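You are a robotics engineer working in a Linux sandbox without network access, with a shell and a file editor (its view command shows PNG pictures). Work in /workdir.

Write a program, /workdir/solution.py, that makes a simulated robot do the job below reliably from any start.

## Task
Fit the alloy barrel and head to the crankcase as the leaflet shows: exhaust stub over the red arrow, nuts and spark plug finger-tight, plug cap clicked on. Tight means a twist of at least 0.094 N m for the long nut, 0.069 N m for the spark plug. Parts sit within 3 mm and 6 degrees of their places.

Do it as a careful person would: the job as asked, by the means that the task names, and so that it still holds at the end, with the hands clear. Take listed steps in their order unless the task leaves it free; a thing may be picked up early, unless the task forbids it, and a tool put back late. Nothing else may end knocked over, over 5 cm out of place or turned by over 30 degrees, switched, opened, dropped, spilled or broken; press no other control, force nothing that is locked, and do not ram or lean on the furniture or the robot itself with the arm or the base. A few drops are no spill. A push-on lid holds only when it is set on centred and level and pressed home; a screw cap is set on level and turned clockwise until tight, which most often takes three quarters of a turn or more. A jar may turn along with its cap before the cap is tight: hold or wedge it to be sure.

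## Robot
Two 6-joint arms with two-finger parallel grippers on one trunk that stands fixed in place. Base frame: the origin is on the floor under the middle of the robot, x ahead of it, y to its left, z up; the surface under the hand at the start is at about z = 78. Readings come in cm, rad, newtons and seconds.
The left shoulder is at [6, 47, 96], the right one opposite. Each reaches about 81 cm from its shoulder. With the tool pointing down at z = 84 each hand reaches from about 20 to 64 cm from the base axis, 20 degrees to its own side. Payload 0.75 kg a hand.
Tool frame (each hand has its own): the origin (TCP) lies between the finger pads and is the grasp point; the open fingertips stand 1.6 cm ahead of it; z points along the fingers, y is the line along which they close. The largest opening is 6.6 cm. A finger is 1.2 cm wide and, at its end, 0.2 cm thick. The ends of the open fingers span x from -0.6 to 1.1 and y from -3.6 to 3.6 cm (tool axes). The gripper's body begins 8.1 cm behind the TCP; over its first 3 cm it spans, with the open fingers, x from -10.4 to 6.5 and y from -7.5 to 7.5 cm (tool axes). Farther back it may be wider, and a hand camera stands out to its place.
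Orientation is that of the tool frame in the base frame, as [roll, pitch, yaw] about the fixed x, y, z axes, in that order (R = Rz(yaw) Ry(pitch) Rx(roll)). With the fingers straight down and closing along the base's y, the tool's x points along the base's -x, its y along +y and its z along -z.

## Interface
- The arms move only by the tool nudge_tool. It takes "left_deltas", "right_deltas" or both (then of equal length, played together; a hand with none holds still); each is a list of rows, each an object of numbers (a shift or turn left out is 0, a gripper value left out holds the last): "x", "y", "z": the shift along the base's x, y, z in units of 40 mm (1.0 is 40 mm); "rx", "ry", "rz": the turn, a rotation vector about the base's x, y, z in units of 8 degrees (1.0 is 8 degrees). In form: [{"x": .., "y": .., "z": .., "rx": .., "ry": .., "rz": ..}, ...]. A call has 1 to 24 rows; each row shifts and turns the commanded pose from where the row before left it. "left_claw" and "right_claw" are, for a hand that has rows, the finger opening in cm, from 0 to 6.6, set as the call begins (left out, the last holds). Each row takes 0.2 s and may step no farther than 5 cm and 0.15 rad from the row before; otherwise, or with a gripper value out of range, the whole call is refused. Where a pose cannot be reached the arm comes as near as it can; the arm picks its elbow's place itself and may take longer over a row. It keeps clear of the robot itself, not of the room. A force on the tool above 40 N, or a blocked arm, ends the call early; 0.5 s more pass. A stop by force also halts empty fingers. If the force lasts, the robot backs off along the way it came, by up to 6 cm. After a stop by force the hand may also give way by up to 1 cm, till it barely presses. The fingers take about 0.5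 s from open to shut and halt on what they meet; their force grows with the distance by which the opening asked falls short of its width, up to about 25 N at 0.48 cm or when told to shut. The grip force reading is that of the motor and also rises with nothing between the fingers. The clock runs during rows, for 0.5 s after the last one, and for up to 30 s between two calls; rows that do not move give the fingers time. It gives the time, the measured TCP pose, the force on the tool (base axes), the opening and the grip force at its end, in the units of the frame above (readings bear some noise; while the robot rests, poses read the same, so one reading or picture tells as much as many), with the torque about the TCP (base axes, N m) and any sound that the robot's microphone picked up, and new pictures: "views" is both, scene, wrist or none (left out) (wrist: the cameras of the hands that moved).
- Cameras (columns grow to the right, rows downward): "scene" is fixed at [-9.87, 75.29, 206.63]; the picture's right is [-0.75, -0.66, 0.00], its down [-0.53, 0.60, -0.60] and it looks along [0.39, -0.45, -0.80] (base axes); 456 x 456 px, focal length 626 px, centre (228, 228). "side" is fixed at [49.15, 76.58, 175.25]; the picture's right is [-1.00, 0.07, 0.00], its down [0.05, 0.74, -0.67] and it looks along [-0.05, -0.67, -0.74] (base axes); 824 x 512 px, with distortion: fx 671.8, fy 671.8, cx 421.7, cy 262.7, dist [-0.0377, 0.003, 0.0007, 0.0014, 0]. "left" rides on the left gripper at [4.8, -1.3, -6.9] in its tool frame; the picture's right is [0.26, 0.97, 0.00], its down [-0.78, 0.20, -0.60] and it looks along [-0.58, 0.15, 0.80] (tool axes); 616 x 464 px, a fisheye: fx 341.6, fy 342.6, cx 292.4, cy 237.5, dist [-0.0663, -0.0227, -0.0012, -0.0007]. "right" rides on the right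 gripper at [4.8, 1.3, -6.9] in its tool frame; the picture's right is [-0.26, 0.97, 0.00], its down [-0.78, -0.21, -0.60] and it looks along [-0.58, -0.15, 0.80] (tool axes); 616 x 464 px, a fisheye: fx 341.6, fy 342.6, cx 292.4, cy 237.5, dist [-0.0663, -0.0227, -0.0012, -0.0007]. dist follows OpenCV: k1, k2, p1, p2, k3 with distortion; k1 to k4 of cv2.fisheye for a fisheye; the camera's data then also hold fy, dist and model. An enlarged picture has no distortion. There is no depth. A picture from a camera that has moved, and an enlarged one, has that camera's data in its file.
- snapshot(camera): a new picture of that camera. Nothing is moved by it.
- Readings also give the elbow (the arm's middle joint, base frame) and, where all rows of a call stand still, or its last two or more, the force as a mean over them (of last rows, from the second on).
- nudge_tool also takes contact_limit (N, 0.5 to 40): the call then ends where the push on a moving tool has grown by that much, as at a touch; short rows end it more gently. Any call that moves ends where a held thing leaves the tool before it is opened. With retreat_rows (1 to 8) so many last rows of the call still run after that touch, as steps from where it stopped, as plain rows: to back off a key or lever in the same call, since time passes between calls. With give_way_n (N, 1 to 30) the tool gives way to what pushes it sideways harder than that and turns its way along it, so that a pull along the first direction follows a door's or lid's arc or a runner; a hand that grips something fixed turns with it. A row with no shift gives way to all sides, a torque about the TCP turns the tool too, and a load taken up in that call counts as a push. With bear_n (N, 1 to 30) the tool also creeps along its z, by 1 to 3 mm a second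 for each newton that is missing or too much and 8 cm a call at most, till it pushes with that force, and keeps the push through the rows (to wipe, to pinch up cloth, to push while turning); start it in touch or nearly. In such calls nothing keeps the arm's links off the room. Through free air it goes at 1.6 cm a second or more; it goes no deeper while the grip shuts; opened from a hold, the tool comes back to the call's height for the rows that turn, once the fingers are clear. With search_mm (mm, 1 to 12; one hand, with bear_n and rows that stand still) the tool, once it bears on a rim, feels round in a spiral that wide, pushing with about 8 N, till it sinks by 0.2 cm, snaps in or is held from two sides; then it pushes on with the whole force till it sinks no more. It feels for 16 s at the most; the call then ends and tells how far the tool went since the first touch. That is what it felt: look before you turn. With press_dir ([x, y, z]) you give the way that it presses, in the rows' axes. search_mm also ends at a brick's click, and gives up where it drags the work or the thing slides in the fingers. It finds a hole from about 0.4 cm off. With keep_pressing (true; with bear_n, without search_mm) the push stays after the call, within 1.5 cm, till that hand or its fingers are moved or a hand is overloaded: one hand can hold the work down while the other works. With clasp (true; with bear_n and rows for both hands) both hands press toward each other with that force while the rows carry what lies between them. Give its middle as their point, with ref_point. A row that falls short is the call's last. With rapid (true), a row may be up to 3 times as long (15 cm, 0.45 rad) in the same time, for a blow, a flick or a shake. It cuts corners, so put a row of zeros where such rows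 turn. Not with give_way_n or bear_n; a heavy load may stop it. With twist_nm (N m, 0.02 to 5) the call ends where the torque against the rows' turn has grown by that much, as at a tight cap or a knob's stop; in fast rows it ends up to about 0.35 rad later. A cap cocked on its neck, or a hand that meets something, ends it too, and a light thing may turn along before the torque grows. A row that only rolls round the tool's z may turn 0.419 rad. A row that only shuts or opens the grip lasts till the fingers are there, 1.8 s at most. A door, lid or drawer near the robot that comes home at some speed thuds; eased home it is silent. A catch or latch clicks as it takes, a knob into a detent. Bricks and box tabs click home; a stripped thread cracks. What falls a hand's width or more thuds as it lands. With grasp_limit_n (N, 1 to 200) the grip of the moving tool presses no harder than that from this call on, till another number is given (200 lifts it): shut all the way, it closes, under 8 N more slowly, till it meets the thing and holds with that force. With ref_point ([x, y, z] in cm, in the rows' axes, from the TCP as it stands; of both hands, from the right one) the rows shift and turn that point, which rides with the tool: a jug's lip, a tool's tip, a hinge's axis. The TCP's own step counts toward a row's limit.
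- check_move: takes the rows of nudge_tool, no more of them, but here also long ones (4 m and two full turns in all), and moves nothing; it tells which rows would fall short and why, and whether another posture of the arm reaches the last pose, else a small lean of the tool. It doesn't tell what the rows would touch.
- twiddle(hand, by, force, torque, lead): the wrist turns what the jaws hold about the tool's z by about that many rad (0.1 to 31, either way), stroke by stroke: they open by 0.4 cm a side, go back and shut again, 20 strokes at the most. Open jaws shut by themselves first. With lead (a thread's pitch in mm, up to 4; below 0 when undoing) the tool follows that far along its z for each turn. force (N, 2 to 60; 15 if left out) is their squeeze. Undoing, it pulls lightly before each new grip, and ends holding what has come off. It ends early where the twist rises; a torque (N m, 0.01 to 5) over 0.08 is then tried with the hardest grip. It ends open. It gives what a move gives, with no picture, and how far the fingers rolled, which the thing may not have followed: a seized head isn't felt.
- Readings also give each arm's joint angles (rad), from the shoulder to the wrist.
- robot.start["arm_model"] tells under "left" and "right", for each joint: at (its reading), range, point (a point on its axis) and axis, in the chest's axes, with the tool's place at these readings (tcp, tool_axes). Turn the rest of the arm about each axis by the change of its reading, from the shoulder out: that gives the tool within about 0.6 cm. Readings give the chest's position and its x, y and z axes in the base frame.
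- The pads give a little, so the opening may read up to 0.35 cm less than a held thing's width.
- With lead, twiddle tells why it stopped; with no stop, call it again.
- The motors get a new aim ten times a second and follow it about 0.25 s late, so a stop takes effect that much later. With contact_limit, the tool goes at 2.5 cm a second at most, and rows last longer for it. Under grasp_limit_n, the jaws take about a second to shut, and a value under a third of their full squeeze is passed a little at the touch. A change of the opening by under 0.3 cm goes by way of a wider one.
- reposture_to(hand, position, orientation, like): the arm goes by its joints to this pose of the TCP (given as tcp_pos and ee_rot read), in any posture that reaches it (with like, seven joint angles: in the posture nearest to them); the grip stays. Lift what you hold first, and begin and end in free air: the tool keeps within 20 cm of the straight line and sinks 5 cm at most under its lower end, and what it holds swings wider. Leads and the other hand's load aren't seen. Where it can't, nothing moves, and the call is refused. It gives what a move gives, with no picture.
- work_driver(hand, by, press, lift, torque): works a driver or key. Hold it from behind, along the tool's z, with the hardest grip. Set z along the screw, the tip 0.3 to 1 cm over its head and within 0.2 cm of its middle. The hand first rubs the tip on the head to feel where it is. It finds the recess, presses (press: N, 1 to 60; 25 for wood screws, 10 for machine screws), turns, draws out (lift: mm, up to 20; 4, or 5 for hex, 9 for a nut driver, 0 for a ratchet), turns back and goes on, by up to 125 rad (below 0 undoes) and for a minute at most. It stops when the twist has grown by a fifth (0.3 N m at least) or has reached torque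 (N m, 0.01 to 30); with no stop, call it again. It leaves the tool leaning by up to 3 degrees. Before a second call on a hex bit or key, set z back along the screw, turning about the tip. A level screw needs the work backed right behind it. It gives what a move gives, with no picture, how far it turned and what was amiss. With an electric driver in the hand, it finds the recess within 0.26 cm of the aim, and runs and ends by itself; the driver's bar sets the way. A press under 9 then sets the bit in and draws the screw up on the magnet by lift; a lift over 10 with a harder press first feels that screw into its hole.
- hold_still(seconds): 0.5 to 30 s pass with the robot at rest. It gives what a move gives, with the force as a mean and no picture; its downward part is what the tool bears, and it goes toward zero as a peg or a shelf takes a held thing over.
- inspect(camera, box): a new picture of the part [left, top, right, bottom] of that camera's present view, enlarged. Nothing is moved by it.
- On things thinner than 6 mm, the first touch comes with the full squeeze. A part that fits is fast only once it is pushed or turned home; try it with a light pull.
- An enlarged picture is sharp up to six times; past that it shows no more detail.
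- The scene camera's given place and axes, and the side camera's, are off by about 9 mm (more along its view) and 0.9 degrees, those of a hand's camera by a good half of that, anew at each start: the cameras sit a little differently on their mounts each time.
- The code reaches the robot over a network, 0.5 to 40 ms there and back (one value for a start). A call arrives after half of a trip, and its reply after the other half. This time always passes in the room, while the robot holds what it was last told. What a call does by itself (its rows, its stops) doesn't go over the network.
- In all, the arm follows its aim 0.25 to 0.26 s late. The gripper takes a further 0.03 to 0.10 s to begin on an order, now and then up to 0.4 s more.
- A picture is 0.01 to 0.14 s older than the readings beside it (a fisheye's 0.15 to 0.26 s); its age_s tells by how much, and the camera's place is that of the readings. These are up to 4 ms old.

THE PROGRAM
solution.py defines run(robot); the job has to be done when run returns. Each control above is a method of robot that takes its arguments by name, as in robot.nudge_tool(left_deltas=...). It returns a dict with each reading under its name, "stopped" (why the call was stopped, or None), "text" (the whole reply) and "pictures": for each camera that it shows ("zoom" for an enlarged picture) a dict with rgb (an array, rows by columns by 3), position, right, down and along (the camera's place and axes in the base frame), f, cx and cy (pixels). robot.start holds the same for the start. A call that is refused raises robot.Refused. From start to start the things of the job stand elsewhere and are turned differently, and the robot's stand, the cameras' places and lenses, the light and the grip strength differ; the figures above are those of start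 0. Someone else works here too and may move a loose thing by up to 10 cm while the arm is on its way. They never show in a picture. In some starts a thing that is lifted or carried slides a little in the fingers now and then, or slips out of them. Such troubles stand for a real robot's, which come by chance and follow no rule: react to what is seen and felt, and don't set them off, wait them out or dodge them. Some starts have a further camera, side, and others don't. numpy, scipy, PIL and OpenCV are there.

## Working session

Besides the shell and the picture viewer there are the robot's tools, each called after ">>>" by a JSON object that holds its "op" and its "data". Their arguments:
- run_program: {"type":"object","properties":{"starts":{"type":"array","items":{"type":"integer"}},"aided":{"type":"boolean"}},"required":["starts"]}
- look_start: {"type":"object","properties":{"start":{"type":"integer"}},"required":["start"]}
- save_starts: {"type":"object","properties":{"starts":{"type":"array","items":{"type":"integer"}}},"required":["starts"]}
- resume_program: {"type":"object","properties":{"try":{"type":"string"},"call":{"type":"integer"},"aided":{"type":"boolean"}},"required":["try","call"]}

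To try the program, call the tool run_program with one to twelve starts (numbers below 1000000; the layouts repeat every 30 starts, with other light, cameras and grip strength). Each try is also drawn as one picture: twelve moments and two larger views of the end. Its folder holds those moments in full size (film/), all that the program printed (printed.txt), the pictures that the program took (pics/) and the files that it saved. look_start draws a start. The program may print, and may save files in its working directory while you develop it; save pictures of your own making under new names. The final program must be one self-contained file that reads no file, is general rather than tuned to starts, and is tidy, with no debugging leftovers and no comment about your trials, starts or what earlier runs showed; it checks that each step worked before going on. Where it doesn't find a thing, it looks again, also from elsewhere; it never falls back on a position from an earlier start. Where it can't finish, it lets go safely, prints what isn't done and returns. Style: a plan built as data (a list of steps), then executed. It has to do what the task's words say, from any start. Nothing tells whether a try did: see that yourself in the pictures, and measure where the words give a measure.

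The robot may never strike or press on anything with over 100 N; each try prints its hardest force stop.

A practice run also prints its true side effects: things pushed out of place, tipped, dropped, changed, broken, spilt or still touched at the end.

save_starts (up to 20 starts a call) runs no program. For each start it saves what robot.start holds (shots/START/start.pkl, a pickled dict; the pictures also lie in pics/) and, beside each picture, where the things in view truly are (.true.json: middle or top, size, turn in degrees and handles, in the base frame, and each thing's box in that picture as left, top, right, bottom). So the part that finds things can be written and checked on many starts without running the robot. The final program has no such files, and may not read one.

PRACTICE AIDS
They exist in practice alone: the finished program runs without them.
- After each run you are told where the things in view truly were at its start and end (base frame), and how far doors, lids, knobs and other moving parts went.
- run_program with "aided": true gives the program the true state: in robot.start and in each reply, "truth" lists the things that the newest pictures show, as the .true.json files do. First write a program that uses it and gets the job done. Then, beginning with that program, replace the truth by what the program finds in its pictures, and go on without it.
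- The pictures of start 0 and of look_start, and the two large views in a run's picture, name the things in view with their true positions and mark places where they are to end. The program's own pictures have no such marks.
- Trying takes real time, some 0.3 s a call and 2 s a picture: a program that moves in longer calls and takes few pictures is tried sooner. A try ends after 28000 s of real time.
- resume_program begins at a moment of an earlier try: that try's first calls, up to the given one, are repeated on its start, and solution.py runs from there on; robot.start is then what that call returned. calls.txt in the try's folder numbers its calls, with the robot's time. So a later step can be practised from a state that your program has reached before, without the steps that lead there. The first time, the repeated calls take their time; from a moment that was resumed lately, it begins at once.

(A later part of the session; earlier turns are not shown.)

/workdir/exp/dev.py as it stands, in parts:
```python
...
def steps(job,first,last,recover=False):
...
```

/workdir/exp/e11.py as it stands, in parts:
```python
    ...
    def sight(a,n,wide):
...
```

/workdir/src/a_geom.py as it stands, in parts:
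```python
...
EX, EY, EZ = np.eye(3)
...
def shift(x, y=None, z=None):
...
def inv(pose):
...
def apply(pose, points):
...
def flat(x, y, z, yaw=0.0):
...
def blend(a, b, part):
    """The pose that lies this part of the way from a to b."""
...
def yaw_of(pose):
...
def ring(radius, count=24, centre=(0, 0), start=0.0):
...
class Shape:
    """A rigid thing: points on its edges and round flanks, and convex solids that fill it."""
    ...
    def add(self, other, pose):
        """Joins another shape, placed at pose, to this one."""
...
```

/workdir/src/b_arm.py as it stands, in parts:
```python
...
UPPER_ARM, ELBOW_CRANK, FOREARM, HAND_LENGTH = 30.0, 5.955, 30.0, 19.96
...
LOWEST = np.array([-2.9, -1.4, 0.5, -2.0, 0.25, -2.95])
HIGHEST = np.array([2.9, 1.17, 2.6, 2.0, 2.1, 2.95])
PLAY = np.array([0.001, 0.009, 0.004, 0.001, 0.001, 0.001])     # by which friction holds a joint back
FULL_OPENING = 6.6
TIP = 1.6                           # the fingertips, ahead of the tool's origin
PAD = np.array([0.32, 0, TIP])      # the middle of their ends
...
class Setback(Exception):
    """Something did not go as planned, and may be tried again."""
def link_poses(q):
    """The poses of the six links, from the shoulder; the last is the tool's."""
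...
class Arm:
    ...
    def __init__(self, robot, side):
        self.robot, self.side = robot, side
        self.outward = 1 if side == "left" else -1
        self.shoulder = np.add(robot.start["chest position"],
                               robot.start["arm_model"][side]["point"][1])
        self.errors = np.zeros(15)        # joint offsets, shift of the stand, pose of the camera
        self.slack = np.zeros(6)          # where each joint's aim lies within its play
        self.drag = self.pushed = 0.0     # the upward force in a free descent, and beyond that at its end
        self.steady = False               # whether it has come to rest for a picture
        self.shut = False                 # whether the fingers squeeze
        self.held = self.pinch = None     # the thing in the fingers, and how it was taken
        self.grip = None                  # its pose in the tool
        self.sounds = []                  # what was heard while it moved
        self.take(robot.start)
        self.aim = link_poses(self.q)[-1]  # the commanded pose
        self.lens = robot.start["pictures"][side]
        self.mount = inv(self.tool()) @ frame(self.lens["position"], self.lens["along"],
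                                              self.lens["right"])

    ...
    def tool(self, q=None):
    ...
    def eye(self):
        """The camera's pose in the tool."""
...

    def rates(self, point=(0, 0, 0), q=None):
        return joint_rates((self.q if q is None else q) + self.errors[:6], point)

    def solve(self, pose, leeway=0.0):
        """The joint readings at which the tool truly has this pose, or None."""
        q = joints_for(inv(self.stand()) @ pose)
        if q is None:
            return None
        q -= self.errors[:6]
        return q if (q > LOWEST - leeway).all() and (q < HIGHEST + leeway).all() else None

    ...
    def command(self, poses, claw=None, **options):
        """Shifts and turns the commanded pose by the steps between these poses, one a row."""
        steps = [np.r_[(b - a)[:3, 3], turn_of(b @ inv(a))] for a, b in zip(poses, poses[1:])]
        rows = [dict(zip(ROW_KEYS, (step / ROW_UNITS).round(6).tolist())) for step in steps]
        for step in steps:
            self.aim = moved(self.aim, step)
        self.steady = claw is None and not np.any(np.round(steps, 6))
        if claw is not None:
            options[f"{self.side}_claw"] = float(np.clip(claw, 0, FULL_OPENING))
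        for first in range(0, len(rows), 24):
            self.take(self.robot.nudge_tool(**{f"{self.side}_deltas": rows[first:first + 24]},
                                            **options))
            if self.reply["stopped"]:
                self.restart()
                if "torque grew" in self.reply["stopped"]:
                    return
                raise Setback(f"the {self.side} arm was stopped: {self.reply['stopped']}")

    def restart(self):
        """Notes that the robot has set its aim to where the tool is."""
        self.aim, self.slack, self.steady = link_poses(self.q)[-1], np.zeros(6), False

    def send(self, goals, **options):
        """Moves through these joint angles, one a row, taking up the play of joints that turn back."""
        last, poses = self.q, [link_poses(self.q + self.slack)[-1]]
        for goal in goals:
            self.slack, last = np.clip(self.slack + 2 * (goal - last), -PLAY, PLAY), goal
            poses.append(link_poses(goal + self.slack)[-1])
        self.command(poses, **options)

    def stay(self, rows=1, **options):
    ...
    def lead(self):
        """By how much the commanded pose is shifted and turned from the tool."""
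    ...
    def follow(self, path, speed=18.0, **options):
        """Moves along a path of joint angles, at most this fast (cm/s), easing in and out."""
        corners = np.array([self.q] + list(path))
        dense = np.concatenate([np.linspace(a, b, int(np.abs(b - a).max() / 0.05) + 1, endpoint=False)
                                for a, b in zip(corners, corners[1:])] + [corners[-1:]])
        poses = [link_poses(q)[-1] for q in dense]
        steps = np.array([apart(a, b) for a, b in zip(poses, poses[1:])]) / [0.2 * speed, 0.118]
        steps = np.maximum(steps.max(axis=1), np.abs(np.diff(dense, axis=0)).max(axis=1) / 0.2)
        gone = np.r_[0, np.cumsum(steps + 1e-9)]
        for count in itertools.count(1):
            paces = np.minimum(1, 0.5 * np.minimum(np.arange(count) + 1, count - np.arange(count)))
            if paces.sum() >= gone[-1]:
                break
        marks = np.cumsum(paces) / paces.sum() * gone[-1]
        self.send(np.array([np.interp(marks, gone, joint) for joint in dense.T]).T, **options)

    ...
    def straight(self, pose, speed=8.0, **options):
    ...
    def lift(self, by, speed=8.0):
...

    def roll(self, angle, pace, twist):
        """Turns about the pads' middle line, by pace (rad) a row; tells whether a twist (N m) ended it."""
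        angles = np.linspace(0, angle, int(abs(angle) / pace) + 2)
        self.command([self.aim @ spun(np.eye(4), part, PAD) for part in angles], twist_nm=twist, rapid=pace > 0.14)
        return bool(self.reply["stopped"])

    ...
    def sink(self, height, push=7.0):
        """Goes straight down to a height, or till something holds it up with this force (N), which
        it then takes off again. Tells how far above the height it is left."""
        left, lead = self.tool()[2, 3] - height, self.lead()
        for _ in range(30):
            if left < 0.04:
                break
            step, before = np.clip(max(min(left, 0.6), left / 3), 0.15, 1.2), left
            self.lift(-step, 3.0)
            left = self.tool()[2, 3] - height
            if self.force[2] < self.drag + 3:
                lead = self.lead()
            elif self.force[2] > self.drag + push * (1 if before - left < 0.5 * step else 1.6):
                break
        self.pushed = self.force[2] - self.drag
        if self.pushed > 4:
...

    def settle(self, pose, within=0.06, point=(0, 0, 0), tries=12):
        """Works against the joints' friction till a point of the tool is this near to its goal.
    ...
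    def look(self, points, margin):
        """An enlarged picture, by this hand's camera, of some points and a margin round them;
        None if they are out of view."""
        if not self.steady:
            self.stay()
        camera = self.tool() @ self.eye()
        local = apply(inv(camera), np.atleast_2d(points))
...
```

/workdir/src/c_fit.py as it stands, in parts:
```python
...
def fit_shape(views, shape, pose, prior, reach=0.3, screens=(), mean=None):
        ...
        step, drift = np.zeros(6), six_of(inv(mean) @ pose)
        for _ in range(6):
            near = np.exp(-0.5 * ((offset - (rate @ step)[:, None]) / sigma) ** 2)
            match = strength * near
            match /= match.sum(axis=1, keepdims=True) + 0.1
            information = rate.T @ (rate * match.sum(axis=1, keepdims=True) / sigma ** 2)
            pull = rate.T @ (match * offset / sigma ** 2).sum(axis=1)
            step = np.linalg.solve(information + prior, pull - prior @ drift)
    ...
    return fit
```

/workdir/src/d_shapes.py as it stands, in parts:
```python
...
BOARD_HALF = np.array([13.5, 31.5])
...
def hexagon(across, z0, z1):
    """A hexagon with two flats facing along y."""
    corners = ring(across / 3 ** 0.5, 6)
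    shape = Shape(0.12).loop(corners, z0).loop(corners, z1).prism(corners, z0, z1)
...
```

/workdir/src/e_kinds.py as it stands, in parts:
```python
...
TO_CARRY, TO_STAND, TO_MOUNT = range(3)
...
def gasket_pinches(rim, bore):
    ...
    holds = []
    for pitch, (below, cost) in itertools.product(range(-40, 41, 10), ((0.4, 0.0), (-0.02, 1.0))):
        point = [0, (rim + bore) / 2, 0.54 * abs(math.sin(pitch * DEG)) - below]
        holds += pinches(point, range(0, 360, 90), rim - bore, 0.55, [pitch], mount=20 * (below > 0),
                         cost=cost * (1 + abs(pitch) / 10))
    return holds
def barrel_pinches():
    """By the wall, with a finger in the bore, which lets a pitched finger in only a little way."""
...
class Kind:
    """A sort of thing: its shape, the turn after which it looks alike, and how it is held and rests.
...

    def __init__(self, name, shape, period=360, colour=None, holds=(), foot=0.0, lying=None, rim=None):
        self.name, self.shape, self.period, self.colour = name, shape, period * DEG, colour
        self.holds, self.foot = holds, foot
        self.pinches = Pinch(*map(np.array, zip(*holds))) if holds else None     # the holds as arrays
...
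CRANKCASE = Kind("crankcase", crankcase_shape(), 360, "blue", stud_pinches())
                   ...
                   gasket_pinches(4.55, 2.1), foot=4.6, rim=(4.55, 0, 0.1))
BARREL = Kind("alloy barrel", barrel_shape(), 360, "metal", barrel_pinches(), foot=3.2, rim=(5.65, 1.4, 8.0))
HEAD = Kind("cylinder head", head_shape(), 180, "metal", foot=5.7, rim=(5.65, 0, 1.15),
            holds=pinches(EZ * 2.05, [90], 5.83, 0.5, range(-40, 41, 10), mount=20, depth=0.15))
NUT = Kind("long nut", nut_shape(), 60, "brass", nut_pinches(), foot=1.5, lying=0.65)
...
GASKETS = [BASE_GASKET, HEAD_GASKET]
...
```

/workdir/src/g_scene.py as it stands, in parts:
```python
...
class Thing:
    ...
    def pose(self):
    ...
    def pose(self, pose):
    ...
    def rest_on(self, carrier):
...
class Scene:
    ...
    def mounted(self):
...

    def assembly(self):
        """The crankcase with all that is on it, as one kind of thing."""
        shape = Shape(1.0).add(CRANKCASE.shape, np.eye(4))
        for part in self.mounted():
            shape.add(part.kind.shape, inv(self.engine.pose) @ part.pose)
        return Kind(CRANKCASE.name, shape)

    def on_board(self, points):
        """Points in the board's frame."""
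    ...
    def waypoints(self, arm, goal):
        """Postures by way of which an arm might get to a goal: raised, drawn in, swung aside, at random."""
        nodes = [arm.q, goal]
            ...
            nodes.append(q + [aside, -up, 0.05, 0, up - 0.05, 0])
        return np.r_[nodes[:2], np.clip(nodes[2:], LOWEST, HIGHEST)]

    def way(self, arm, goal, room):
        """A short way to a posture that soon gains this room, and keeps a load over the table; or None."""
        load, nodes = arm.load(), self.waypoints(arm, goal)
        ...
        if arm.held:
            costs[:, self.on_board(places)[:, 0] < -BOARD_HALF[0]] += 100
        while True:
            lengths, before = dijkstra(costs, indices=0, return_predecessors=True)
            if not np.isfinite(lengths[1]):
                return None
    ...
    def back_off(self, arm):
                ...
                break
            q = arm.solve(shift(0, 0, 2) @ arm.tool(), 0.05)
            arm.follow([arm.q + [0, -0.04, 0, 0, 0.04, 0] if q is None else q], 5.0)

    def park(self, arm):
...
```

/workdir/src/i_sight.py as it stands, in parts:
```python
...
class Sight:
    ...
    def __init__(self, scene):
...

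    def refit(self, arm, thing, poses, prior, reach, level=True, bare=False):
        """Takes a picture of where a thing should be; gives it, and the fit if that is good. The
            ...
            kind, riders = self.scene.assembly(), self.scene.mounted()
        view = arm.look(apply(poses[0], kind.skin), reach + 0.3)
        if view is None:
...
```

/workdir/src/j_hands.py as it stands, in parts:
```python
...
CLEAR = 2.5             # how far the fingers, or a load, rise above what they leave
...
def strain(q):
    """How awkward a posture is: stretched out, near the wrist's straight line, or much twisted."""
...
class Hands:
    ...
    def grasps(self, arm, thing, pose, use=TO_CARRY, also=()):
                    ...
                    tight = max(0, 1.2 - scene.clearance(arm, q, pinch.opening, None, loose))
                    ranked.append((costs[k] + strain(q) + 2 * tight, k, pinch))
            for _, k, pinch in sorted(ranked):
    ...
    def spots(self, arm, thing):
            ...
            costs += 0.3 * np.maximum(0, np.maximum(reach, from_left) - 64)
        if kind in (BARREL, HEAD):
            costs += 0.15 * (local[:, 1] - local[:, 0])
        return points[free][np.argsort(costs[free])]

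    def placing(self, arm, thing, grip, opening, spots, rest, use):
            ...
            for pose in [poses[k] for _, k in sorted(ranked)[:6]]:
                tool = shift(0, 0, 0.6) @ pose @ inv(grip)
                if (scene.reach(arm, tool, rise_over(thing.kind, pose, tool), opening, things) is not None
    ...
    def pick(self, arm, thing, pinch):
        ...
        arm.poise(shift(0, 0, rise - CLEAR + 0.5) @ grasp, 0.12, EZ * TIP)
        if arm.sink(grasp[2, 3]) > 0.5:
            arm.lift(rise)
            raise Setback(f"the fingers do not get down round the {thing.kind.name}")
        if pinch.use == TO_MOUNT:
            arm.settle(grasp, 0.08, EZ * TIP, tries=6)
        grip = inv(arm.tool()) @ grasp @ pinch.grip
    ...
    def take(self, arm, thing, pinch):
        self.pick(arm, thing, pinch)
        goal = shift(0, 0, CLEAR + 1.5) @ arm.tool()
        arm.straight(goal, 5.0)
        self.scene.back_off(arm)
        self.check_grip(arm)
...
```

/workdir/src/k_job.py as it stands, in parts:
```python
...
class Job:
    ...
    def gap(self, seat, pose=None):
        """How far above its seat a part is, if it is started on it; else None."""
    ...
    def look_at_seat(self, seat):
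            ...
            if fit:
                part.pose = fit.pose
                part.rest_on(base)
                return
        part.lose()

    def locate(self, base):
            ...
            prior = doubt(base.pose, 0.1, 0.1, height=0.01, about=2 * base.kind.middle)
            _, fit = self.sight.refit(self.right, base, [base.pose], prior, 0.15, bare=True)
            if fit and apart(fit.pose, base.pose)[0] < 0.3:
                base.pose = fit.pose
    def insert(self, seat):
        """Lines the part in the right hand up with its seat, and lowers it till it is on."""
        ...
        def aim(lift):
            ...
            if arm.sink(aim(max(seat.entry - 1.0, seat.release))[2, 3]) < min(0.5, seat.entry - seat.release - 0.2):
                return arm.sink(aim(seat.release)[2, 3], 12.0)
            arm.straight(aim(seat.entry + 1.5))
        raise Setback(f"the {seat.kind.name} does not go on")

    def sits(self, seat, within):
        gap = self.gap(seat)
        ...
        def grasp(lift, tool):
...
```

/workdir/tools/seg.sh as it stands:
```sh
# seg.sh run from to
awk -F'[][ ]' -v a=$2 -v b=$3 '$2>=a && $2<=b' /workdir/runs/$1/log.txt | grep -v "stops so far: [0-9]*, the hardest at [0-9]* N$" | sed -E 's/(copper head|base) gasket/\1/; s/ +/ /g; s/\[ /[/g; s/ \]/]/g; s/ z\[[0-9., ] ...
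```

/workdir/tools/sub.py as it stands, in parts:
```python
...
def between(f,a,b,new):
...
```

```bash
cd /workdir && cat > /tmp/e1.py <<'E'
import sys;sys.path.insert(0,'tools');from sub import *
sub('b','''FULL_OPENING = 6.6
''','''WEIGHTS = np.array([0, 0, 11.5, 11.1, 0, 5.3])     # N, of the arm, as if borne at its joints
HEAVY, STALL = 13.3, 14.5           # N m under which the shoulder rises only slowly, and not at all
FULL_OPENING = 6.6
''')
sub('b','[2.9, 1.17, 2.6, 2.0, 2.1, 2.95]','[2.9, 1.17, 2.3, 2.0, 2.14, 2.95]')
sub('b','''    def rates(self, point=(0, 0, 0), q=None):''','''    def burden(self, q):
        """The torque that the arm and its load put on the shoulder."""
        poses = link_poses(q)
        moment = WEIGHTS @ [pose[:3, 3] for pose in poses]
        if self.held:
            moment += self.held.kind.weight * apply(poses[-1] @ self.grip, self.held.kind.middle)
        return moment[:2] @ [math.cos(q[0]), math.sin(q[0])] / 100

    def rates(self, point=(0, 0, 0), q=None):''')
sub('b','''        self.steady = claw is None and not np.any(np.round(steps, 6))
''','''        self.steady = False
''')
sub('b','''            if self.reply["stopped"]:
                self.restart()
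                if "torque grew" in self.reply["stopped"]:
                    return
                raise Setback(f"the {self.side} arm was stopped: {self.reply['stopped']}")

    def restart(self):
        """Notes that the robot has set its aim to where the tool is."""
        self.aim, self.slack, self.steady = link_poses(self.q)[-1], np.zeros(6), False
''','''            stop = self.reply["stopped"] or ""
            if stop or "out of reach" in self.reply["text"]:
                self.aim, self.slack = link_poses(self.q)[-1], np.zeros(6)
            if "torque grew" in stop:
                return
            if stop:
                raise Setback(f"the {self.side} arm was {stop}")
''')
sub('b','''            self.slack, last = np.clip(self.slack + 2 * (goal - last), -PLAY, PLAY), goal
''','''            play = PLAY * [1, max(self.burden(goal), 5) / 8.5, 1, 1, 1, 1]
            play = np.where(goal == last, np.inf, play)
            self.slack, last = np.clip(self.slack + 2 * (goal - last), -play, play), goal
''')
sub('b','''        steps = np.maximum(steps.max(axis=1), np.abs(np.diff(dense, axis=0)).max(axis=1) / 0.2)
        gone = np.r_[0, np.cumsum(steps + 1e-9)]
''','''        turns = np.diff(dense, axis=0)
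        rises = -turns[:, 1] / [0.014 * max(STALL - self.burden(q), 0.35) for q in dense[:-1]]
        gone = np.r_[0, np.cumsum(np.c_[steps, np.abs(turns) / 0.2, rises].max(axis=1) + 1e-9)]
''')
sub('b','''    def roll(self, angle, pace, twist):''','''    def hoist(self, by):
        """Raises the tool; by the elbow alone if the shoulder is heavily laden, and by the shoulder
        alone if the arm is stretched."""
        q = self.solve(shift(0, 0, by) @ self.tool(), 0.05)
        if self.burden(self.q) > HEAVY and self.q[2] > 0.5:
            q = self.q + min(by / FOREARM, self.q[2] - 0.45) * np.array([0, 0, -1, 0, 1, 0])
        self.follow([self.q + by / 50 * np.array([0, -1, 0, 0, 1, 0]) if q is None else q], 5.0)

    def roll(self, angle, pace, twist):''')
sub('b','''        left, lead = self.tool()[2, 3] - height, self.lead()
''','''        start, lead = self.tool(), self.lead()
        left = start[2, 3] - height
''')
sub('b','''            self.lift(-step, 3.0)
''','''            goal = blend(self.tool(), start, 0.5)
            goal[2, 3] = height + left - step
            self.straight(goal, 3.0)
''')
sub('b','''        if not self.steady:
            self.stay()
''','''        for _ in range(6):
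            if not self.steady:
                before = self.q
                self.stay()
                self.steady = np.abs(self.q - before)[:3].max() < 0.006
''')
sub('d','''    """A hexagon with two flats facing along y."""
    corners = ring(across / 3 ** 0.5, 6)''','''    """A hexagon that rests, and is best held, across y."""
    corners = ring(across / 3 ** 0.5, 6, start=np.pi / 6)''')
sub('e','((0.4, 0.0), (-0.02, 1.0))','((0.55, 0.0), (-0.02, 1.0))')
sub('e','cost=cost * (1 + abs(pitch) / 10))','cost=cost * (1 + abs(pitch) / 3))')
sub('e','''    def __init__(self, name, shape, period=360, colour=None, holds=(), foot=0.0, lying=None, rim=None):''','''    def __init__(self, name, shape, period=360, colour=None, holds=(), foot=0.0, lying=None, rim=None, weight=0.0):''')
sub('e','self.holds, self.foot = holds, foot','self.holds, self.foot, self.weight = holds, foot, weight')
sub('e','''barrel_pinches(), foot=3.2, rim=(5.65, 1.4, 8.0))''','''barrel_pinches(), foot=3.2, rim=(5.65, 1.4, 8.0),
              weight=4.5)''')
sub('e','''foot=5.7, rim=(5.65, 0, 1.15),''','''foot=5.7, rim=(5.65, 0, 1.15), weight=2.8,''')
sub('g','''        return np.r_[nodes[:2], np.clip(nodes[2:], LOWEST, HIGHEST)]''','''        if arm.burden(arm.q) > HEAVY:
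            swing, shoulder, elbow, *wrist = arm.q
            for aside in (0, 0.15, -0.15, -0.3, -0.5, -0.7):
                nodes.append([swing + aside, shoulder, elbow, *wrist])
                nodes += [[swing + aside, shoulder - up, elbow + down + up, 0, HIGHEST[4], wrist[2]]
                          for up, down in ((0, -0.2), (0, 0), (0, 0.2), (0.2, -0.1), (0.4, -0.1))]
        return np.r_[nodes[:2], np.clip(nodes[2:], np.minimum(LOWEST, arm.q), HIGHEST)]''')
sub('g','''get to a goal: raised, drawn in, swung aside, at random."""''','''get to a goal: raised, drawn in, swung aside, at random,
        and with the hand tucked in to spare the shoulder."""''')
sub('g','''        """A short way to a posture that soon gains this room, and keeps a load over the table; or None."""''','''        """A short way to a posture that soon gains this room, keeps a load over the table and does
        not raise a heavily laden shoulder; None if there is none."""''')
sub('g','''            costs[:, self.on_board(places)[:, 0] < -BOARD_HALF[0]] += 100
''','''            costs[:, self.on_board(places)[:, 0] < -BOARD_HALF[0]] += 100
            excess = np.maximum([arm.burden(q) - HEAVY for q in nodes], 0)
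            costs += 400 * np.maximum(nodes[:, 1:2] - nodes[:, 1], 0) * np.maximum.outer(excess, excess) ** 2
''')
sub('g','''            q = arm.solve(shift(0, 0, 2) @ arm.tool(), 0.05)
            arm.follow([arm.q + [0, -0.04, 0, 0, 0.04, 0] if q is None else q], 5.0)
''','''            arm.hoist(2.0)
''')
sub('g','''    def assembly(self):
        """The crankcase with all that is on it, as one kind of thing."""
        shape = Shape(1.0).add(CRANKCASE.shape, np.eye(4))
        for part in self.mounted():
            shape.add(part.kind.shape, inv(self.engine.pose) @ part.pose)
        return Kind(CRANKCASE.name, shape)
''','''    def assembly(self, thing, riders):
        """A thing with others that are on it, as one kind of thing, which fits less exactly."""
        shape = Shape(1.0).add(thing.kind.shape, np.eye(4))
        for rider in riders:
            shape.add(rider.kind.shape, inv(thing.pose) @ rider.pose)
        kind = Kind(thing.kind.name, shape)
        kind.fair = 0.56
        return kind
''')
sub('b','''        if q is None:
            return None
        q -= self.errors[:6]''','''        if q is None or apply(pose, -HAND_LENGTH * EZ)[0] < TRUNK:
            return None
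        q -= self.errors[:6]''')
sub('b','''FULL_OPENING = 6.6
''','''TRUNK = 20.0                        # what the wrist keeps ahead of
FULL_OPENING = 6.6
''')
between('i','    def refit(self, arm, thing','        view = arm.look(apply(poses[0], kind.skin)','''    def refit(self, arm, thing, poses, prior, reach, level=True, riders=None):
        """Takes a picture of where a thing should be; gives it, and the fit if that is good. The
        crankcase is fitted with these riders, or else with all that is on it."""
        if riders is None:
            riders = self.scene.mounted() if thing is self.scene.engine else []
        kind = self.scene.assembly(thing, riders) if riders else thing.kind
''')
sub('j','''ranked.append((costs[k] + strain(q) + 2 * tight, k, pinch))''','''ranked.append((costs[k] + strain(q) + 2 * tight + kind.weight * max(0, 0.95 - q[2]), k, pinch))''')
sub('j','''        if kind in (BARREL, HEAD):
            costs += 0.15 * (local[:, 1] - local[:, 0])
''','''        if kind.weight:
            costs += 0.15 * (local[:, 1] - local[:, 0]) + 0.6 * np.maximum(0, reach - 57 + 2.2 * kind.weight)
''')
sub('j','''tool = shift(0, 0, 0.6) @ pose @ inv(grip)''','''tool = shift(0, 0, 1.2 if thing.kind in GASKETS else 0.6) @ pose @ inv(grip)''')
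sub('j','''        if arm.sink(grasp[2, 3]) > 0.5:
''','''        thin = thing.kind in GASKETS
        if arm.sink(grasp[2, 3] - 0.15 * thin) > 0.5:
''')
sub('j','''        if pinch.use == TO_MOUNT:
''','''        if pinch.use == TO_MOUNT and not thin:
''')
sub('j','''        goal = shift(0, 0, CLEAR + 1.5) @ arm.tool()
        arm.straight(goal, 5.0)
''','''        arm.hoist(CLEAR + 1.5 + 0.5 * thing.kind.weight)
''')
sub('k','''            if fit:
                part.pose = fit.pose
                part.rest_on(base)
                return
''','''            if fit:
                part.pose, gap = fit.pose, self.gap(seat, fit.pose)
                if gap is not None and (gap < 0.3 or seat.kind.radius < 2):
                    part.pose = place @ flat(0, 0, max(gap, 0), yaw_of(inv(place) @ fit.pose))
                return part.rest_on(base)
''')
sub('k','''            _, fit = self.sight.refit(self.right, base, [base.pose], prior, 0.15, bare=True)
''','''            nuts = [part for part in self.scene.mounted() if part.kind is NUT and part.carrier is base]
            _, fit = self.sight.refit(self.right, base, [base.pose], prior, 0.15, riders=nuts)
''')
sub('k','''                return arm.sink(aim(seat.release)[2, 3], 12.0)
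''','''                return self.work_down(aim(seat.release))
''')
sub('k','''    def sits(self, seat, within):''','''    def work_down(self, goal):
        """Lowers the right hand to a pose, and tries a little to each side where its load catches."""
        for aside in ring(0.18, 5)[[0, 2, 4, 1, 3]]:
            left = self.right.sink(goal[2, 3], 12.0)
            if left < 0.5:
                return
            self.right.settle(shift(*aside, left + 0.5) @ goal, 0.08, self.right.grip[:3, 3], 5)
        self.right.sink(goal[2, 3], 12.0)

    def sits(self, seat, within):''')
E
python3 /tmp/e1.py; sed -n '/def refit(self, arm/,/return view, fit/p' src/i_sight.py; bash tools/seg.sh 034_start318 825 842;  bash tools/seg.sh 034_start318 897 930; cat tools/env.py
```

```text
    def refit(self, arm, thing, poses, prior, reach, level=True, riders=None):
        """Takes a picture of where a thing should be; gives it, and the fit if that is good. The
        crankcase is fitted with these riders, or else with all that is on it."""
        if riders is None:
            riders = self.scene.mounted() if thing is self.scene.engine else []
        kind = self.scene.assembly(thing, riders) if riders else thing.kind
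        view = arm.look(apply(poses[0], kind.skin), reach + 0.3)
        if view is None:
            return None, None
        screens = self.screens(view.pose[:3, 3], apply(poses[0], kind.middle), kind.size, thing, *riders)
        fit = refit(view, kind, poses, prior, reach, screens, level)
        return view, fit if merit(fit) > kind.fair - 0.08 else None
[825 1044s] refit r long nut m0.95 n149 d [0.01 0.03 -0.09] [0.1 -0.8 8.9] [49.35 -21.91 99.68] y-32.7 t0.8 | true [49.5, -22.6, 99.7] y86.0 t0 
[825 1044s] STEP 8 run a long nut down cpu 69
[825 1044s] PICK right long nut [29.65 -13.12 78.51] y64.7 t40.6 lean 15 use 1 cost 2.6
[830 1056s] refit r long nut m0.90 n99 d [-0.27 0.66 -0.37] [3. 12.4 -2.1] [29.37 -12.45 78.14] y63.7 t53.2 | true [29.5, -13.6, 79.4] y-85.0 t59 
[832 1059s] settle True 1 [-0.11 0.01 -0.08] [0.3 -0.4 0.]
[836 1063s] sink left 0.67 moved [0.3 0.24 -1.03] [0.7 -0.5 -0.3] F [-1.6 -2.4 9.6]
[837 1065s] !! Setback in 'run a long nut down': the fingers do not get down round the long nut
[837 1065s] RECOVER
[842 1071s] refit r crankcase m0.86 n751 d [-0. -0.11 0.06] [-0.2 -0.1 -0.1] [45.37 -22.21 89.28] y-41.6 t0.2 | true [45.5, -22.8, 89.2] y-42.0 t0 
[842 1071s] PICK right plug cap [27.18 -4.52 80.48] y0.0 t0.0 lean 0 use 2 cost 0.0
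[898 1143s] refit r long nut m0.84 n147 d [0. 0.22 0.08] [-0.3 -0.6 -0.2] [45.91 -39.26 79.57] y-60.2 t0.7 | true [45.8, -39.8, 79.5] y60.0 t0 
[898 1143s] !! Setback in 'run a long nut down': neither hand can get at the long nut
[898 1143s] RECOVER
[903 1151s] refit r crankcase m0.89 n1028 d [-0.05 0.02 0.12] [0.1 0. 0.] [45.32 -22.19 89.28] y-41.6 t0.1 | true [45.5, -22.8, 89.2] y-42.0 t0 
[903 1151s] !! Setback in 'run a long nut down': neither hand can get at the long nut
[903 1151s] RECOVER
[908 1157s] refit r crankcase m0.82 n799 d [0.05 0.02 0.09] [0.1 -0. 0.1] [45.37 -22.17 89.25] y-41.5 t0.1 | true [45.5, -22.8, 89.2] y-42.0 t0 
[908 1157s] !! Setback in 'run a long nut down': neither hand can get at the long nut
[908 1157s] RECOVER
[913 1166s] refit r crankcase m0.83 n770 d [-0.02 -0.02 0.12] [0.1 0.1 -0.1] [45.35 -22.19 89.28] y-41.6 t0.1 | true [45.5, -22.8, 89.2] y-42.0 t0 
[913 1166s] !! Setback in 'run a long nut down': neither hand can get at the long nut
[913 1166s] cpu 84
import sys,pickle,glob,json,time
for _f in sorted(glob.glob('/workdir/src/*.py')): exec(compile(open(_f).read(),_f,'exec'))
np.set_printoptions(suppress=True,linewidth=190,precision=2)
def campose(z): return frame(z['position'],z['along'],z['right'])
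def draw(view,items,img=None,col=(255,0,255)):
    img=view.rgb.copy() if img is None else img
    for sh,po in items:
        _,px,n=view.outline(sh,po)
        for p in px: cv2.circle(img,tuple(np.round(p*16).astype(int)),16,col,-1,cv2.LINE_AA,4)
    return img
def save(ims,name='m',cols=3,scale=1):
    ims=[cv2.resize(i,(int(616*scale),int(616*scale)),interpolation=cv2.INTER_AREA) for i in ims]
    cols=min(cols,len(ims))
    while len(ims)%cols: ims.append(0*ims[0])
    cv2.imwrite(f'/workdir/pics/{name}.png',np.vstack([np.hstack(ims[i:i+cols]) for i in range(0,len(ims),cols)])[...,::-1])
def plot(panels,name='p',W=1400,H=150):
    out=[]
    for title,curves in panels:
        im=np.full((H,W,3),255,np.uint8);xs=np.concatenate([c[0] for c in curves]);ys=np.concatenate([c[1] for c in curves])
        x0,x1,y0,y1=xs.min(),xs.max(),ys.min(),ys.max()+1e-9
        for (x,y),col in zip(curves,[(200,0,0),(0,0,220),(0,150,0),(0,0,0)]):
            P=np.c_[(np.array(x)-x0)/(x1-x0)*(W-20)+10,H-8-(np.array(y)-y0)/(y1-y0)*(H-16)].astype(np.int32)
            cv2.polylines(im,[P],False,col,1,cv2.LINE_AA)
            for p in P: cv2.circle(im,tuple(map(int,p)),2,col,-1)
        cv2.putText(im,f'{title} [{y0:.2f},{y1:.2f}]',(5,14),0,.45,(0,0,0),1);im[-1]=128;out.append(im)
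    cv2.imwrite(f'/workdir/pics/{name}.png',np.vstack(out))
import inspect as _i
from scipy.spatial import cKDTree
def bundle(fn,groups,fixed=(),iters=8,sig0=4,**init):
    """groups: list of [views,pose,prior]; fn(view,**par)"""
    par={k:v.default for k,v in list(_i.signature(fn).parameters.items())[1:]};par.update(init)
    names=[k for k in par if k not in fixed];n=len(names);means=[g[1].copy() for g in groups];N=n+6*len(groups)
    for it in range(iters):
        sig=max(.9,sig0*.7**it);H=np.zeros((N,N));H[:n,:n]=30*np.eye(n);g0=np.zeros(N);rows=[]
        for i,(views,po,prior) in enumerate(groups):
            sl=slice(n+6*i,n+6*i+6);H[sl,sl]=prior;g0[sl]=-prior@six_of(inv(means[i])@po)
            for v in views:
                pts,px,nr=v.outline(fn(v,**par),po)
                if len(pts)<5: continue
                J=np.zeros((len(pts),N));J[:,sl]=edge_rates(v,po,pts,nr)
                for j,k in enumerate(names):
                    p2,px2,_=v.outline(fn(v,**{**par,k:par[k]+1e-6}),po)
                    if len(p2)!=len(pts):
                        d,ix=cKDTree(p2).query(pts);px2=np.where(d[:,None]<1e-4,px2[ix],px)
                    J[:,j]=((px2-px)*nr).sum(1)/1e-6
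                o,s=v.edges_near(px,nr,int(2.5*sig+2));rows.append((J,o,s))
        J,o,s=map(np.concatenate,zip(*rows));x=np.zeros(N)
        for _ in range(8):
            m=s*np.exp(-.5*((o-(J@x)[:,None])/sig)**2);m/=m.sum(1,keepdims=True)+.1
            A=J.T@(J*m.sum(1,keepdims=True))/sig**2+H;x=np.linalg.solve(A,J.T@(m*o).sum(1)/sig**2+g0)
        for j,k in enumerate(names): par[k]+=x[j]
        for i,g in enumerate(groups): g[1]=g[1]@pose_of(x[n+6*i:n+6*i+6])
    sd=np.sqrt(np.diag(np.linalg.inv(A)))
    print(fn.__name__,', '.join(f'{k}={par[k]:.3f}'+(f'(±{sd[j]:.2f})' if sd[j]>.015 else '') for j,k in enumerate(names)),'match',m.sum(1).mean().round(2))
    return par,np.array([six_of(inv(a)@g[1]) for a,g in zip(means,groups)])*[1,1,1,57.3,57.3,57.3]
RUNS=['/workdir/runs/010_start121']+sorted(glob.glob('/workdir/runs/011_start*'))
def load(run):
    D=pickle.load(open(run+'/log.pkl','rb'));A={}
    for side,(sh,mount,err) in D['arms'].items():
        a=Arm.__new__(Arm);a.side=side;a.outward=1 if side=='left' else -1;a.shoulder,a.mount,a.errors=sh,mount,err;A[side]=a
    D['A']=A
    T={t['name']:t for t in D['truth']};n=[k for k in D['marks'] if not T[k].get('tilt')]
    P=np.array([D['marks'][k][0][:2,3] for k in n]);Q=np.array([T[k]['centre'][:2] for k in n]);p,q=P-P.mean(0),Q-Q.mean(0)
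    yaw=np.arctan2((p[:,0]*q[:,1]-p[:,1]*q[:,0]).sum(),(p*q).sum());D['G']=flat(*Q.mean(0),0,yaw)@shift(*-P.mean(0),0)
    return D
def viewof(D,z,true=True):
    a=D['A'][z['hand']];T=(D['G'] if true else np.eye(4))@a.tool(z['q']);return View(z,T@a.eye(),[(fingers(z['w']),T)])
```

```bash
cd /workdir; ls; wc -l src/*
```

```text
exp
fix.py
pics
resume.txt
runs
shots
solution.py
src
start0
tools
   222 src/a_geom.py
   312 src/b_arm.py
   163 src/c_fit.py
   144 src/d_shapes.py
   105 src/e_kinds.py
    74 src/f_calibrate.py
   204 src/g_scene.py
   146 src/h_recognise.py
   296 src/i_sight.py
   346 src/j_hands.py
   287 src/k_job.py
  2299 total
```

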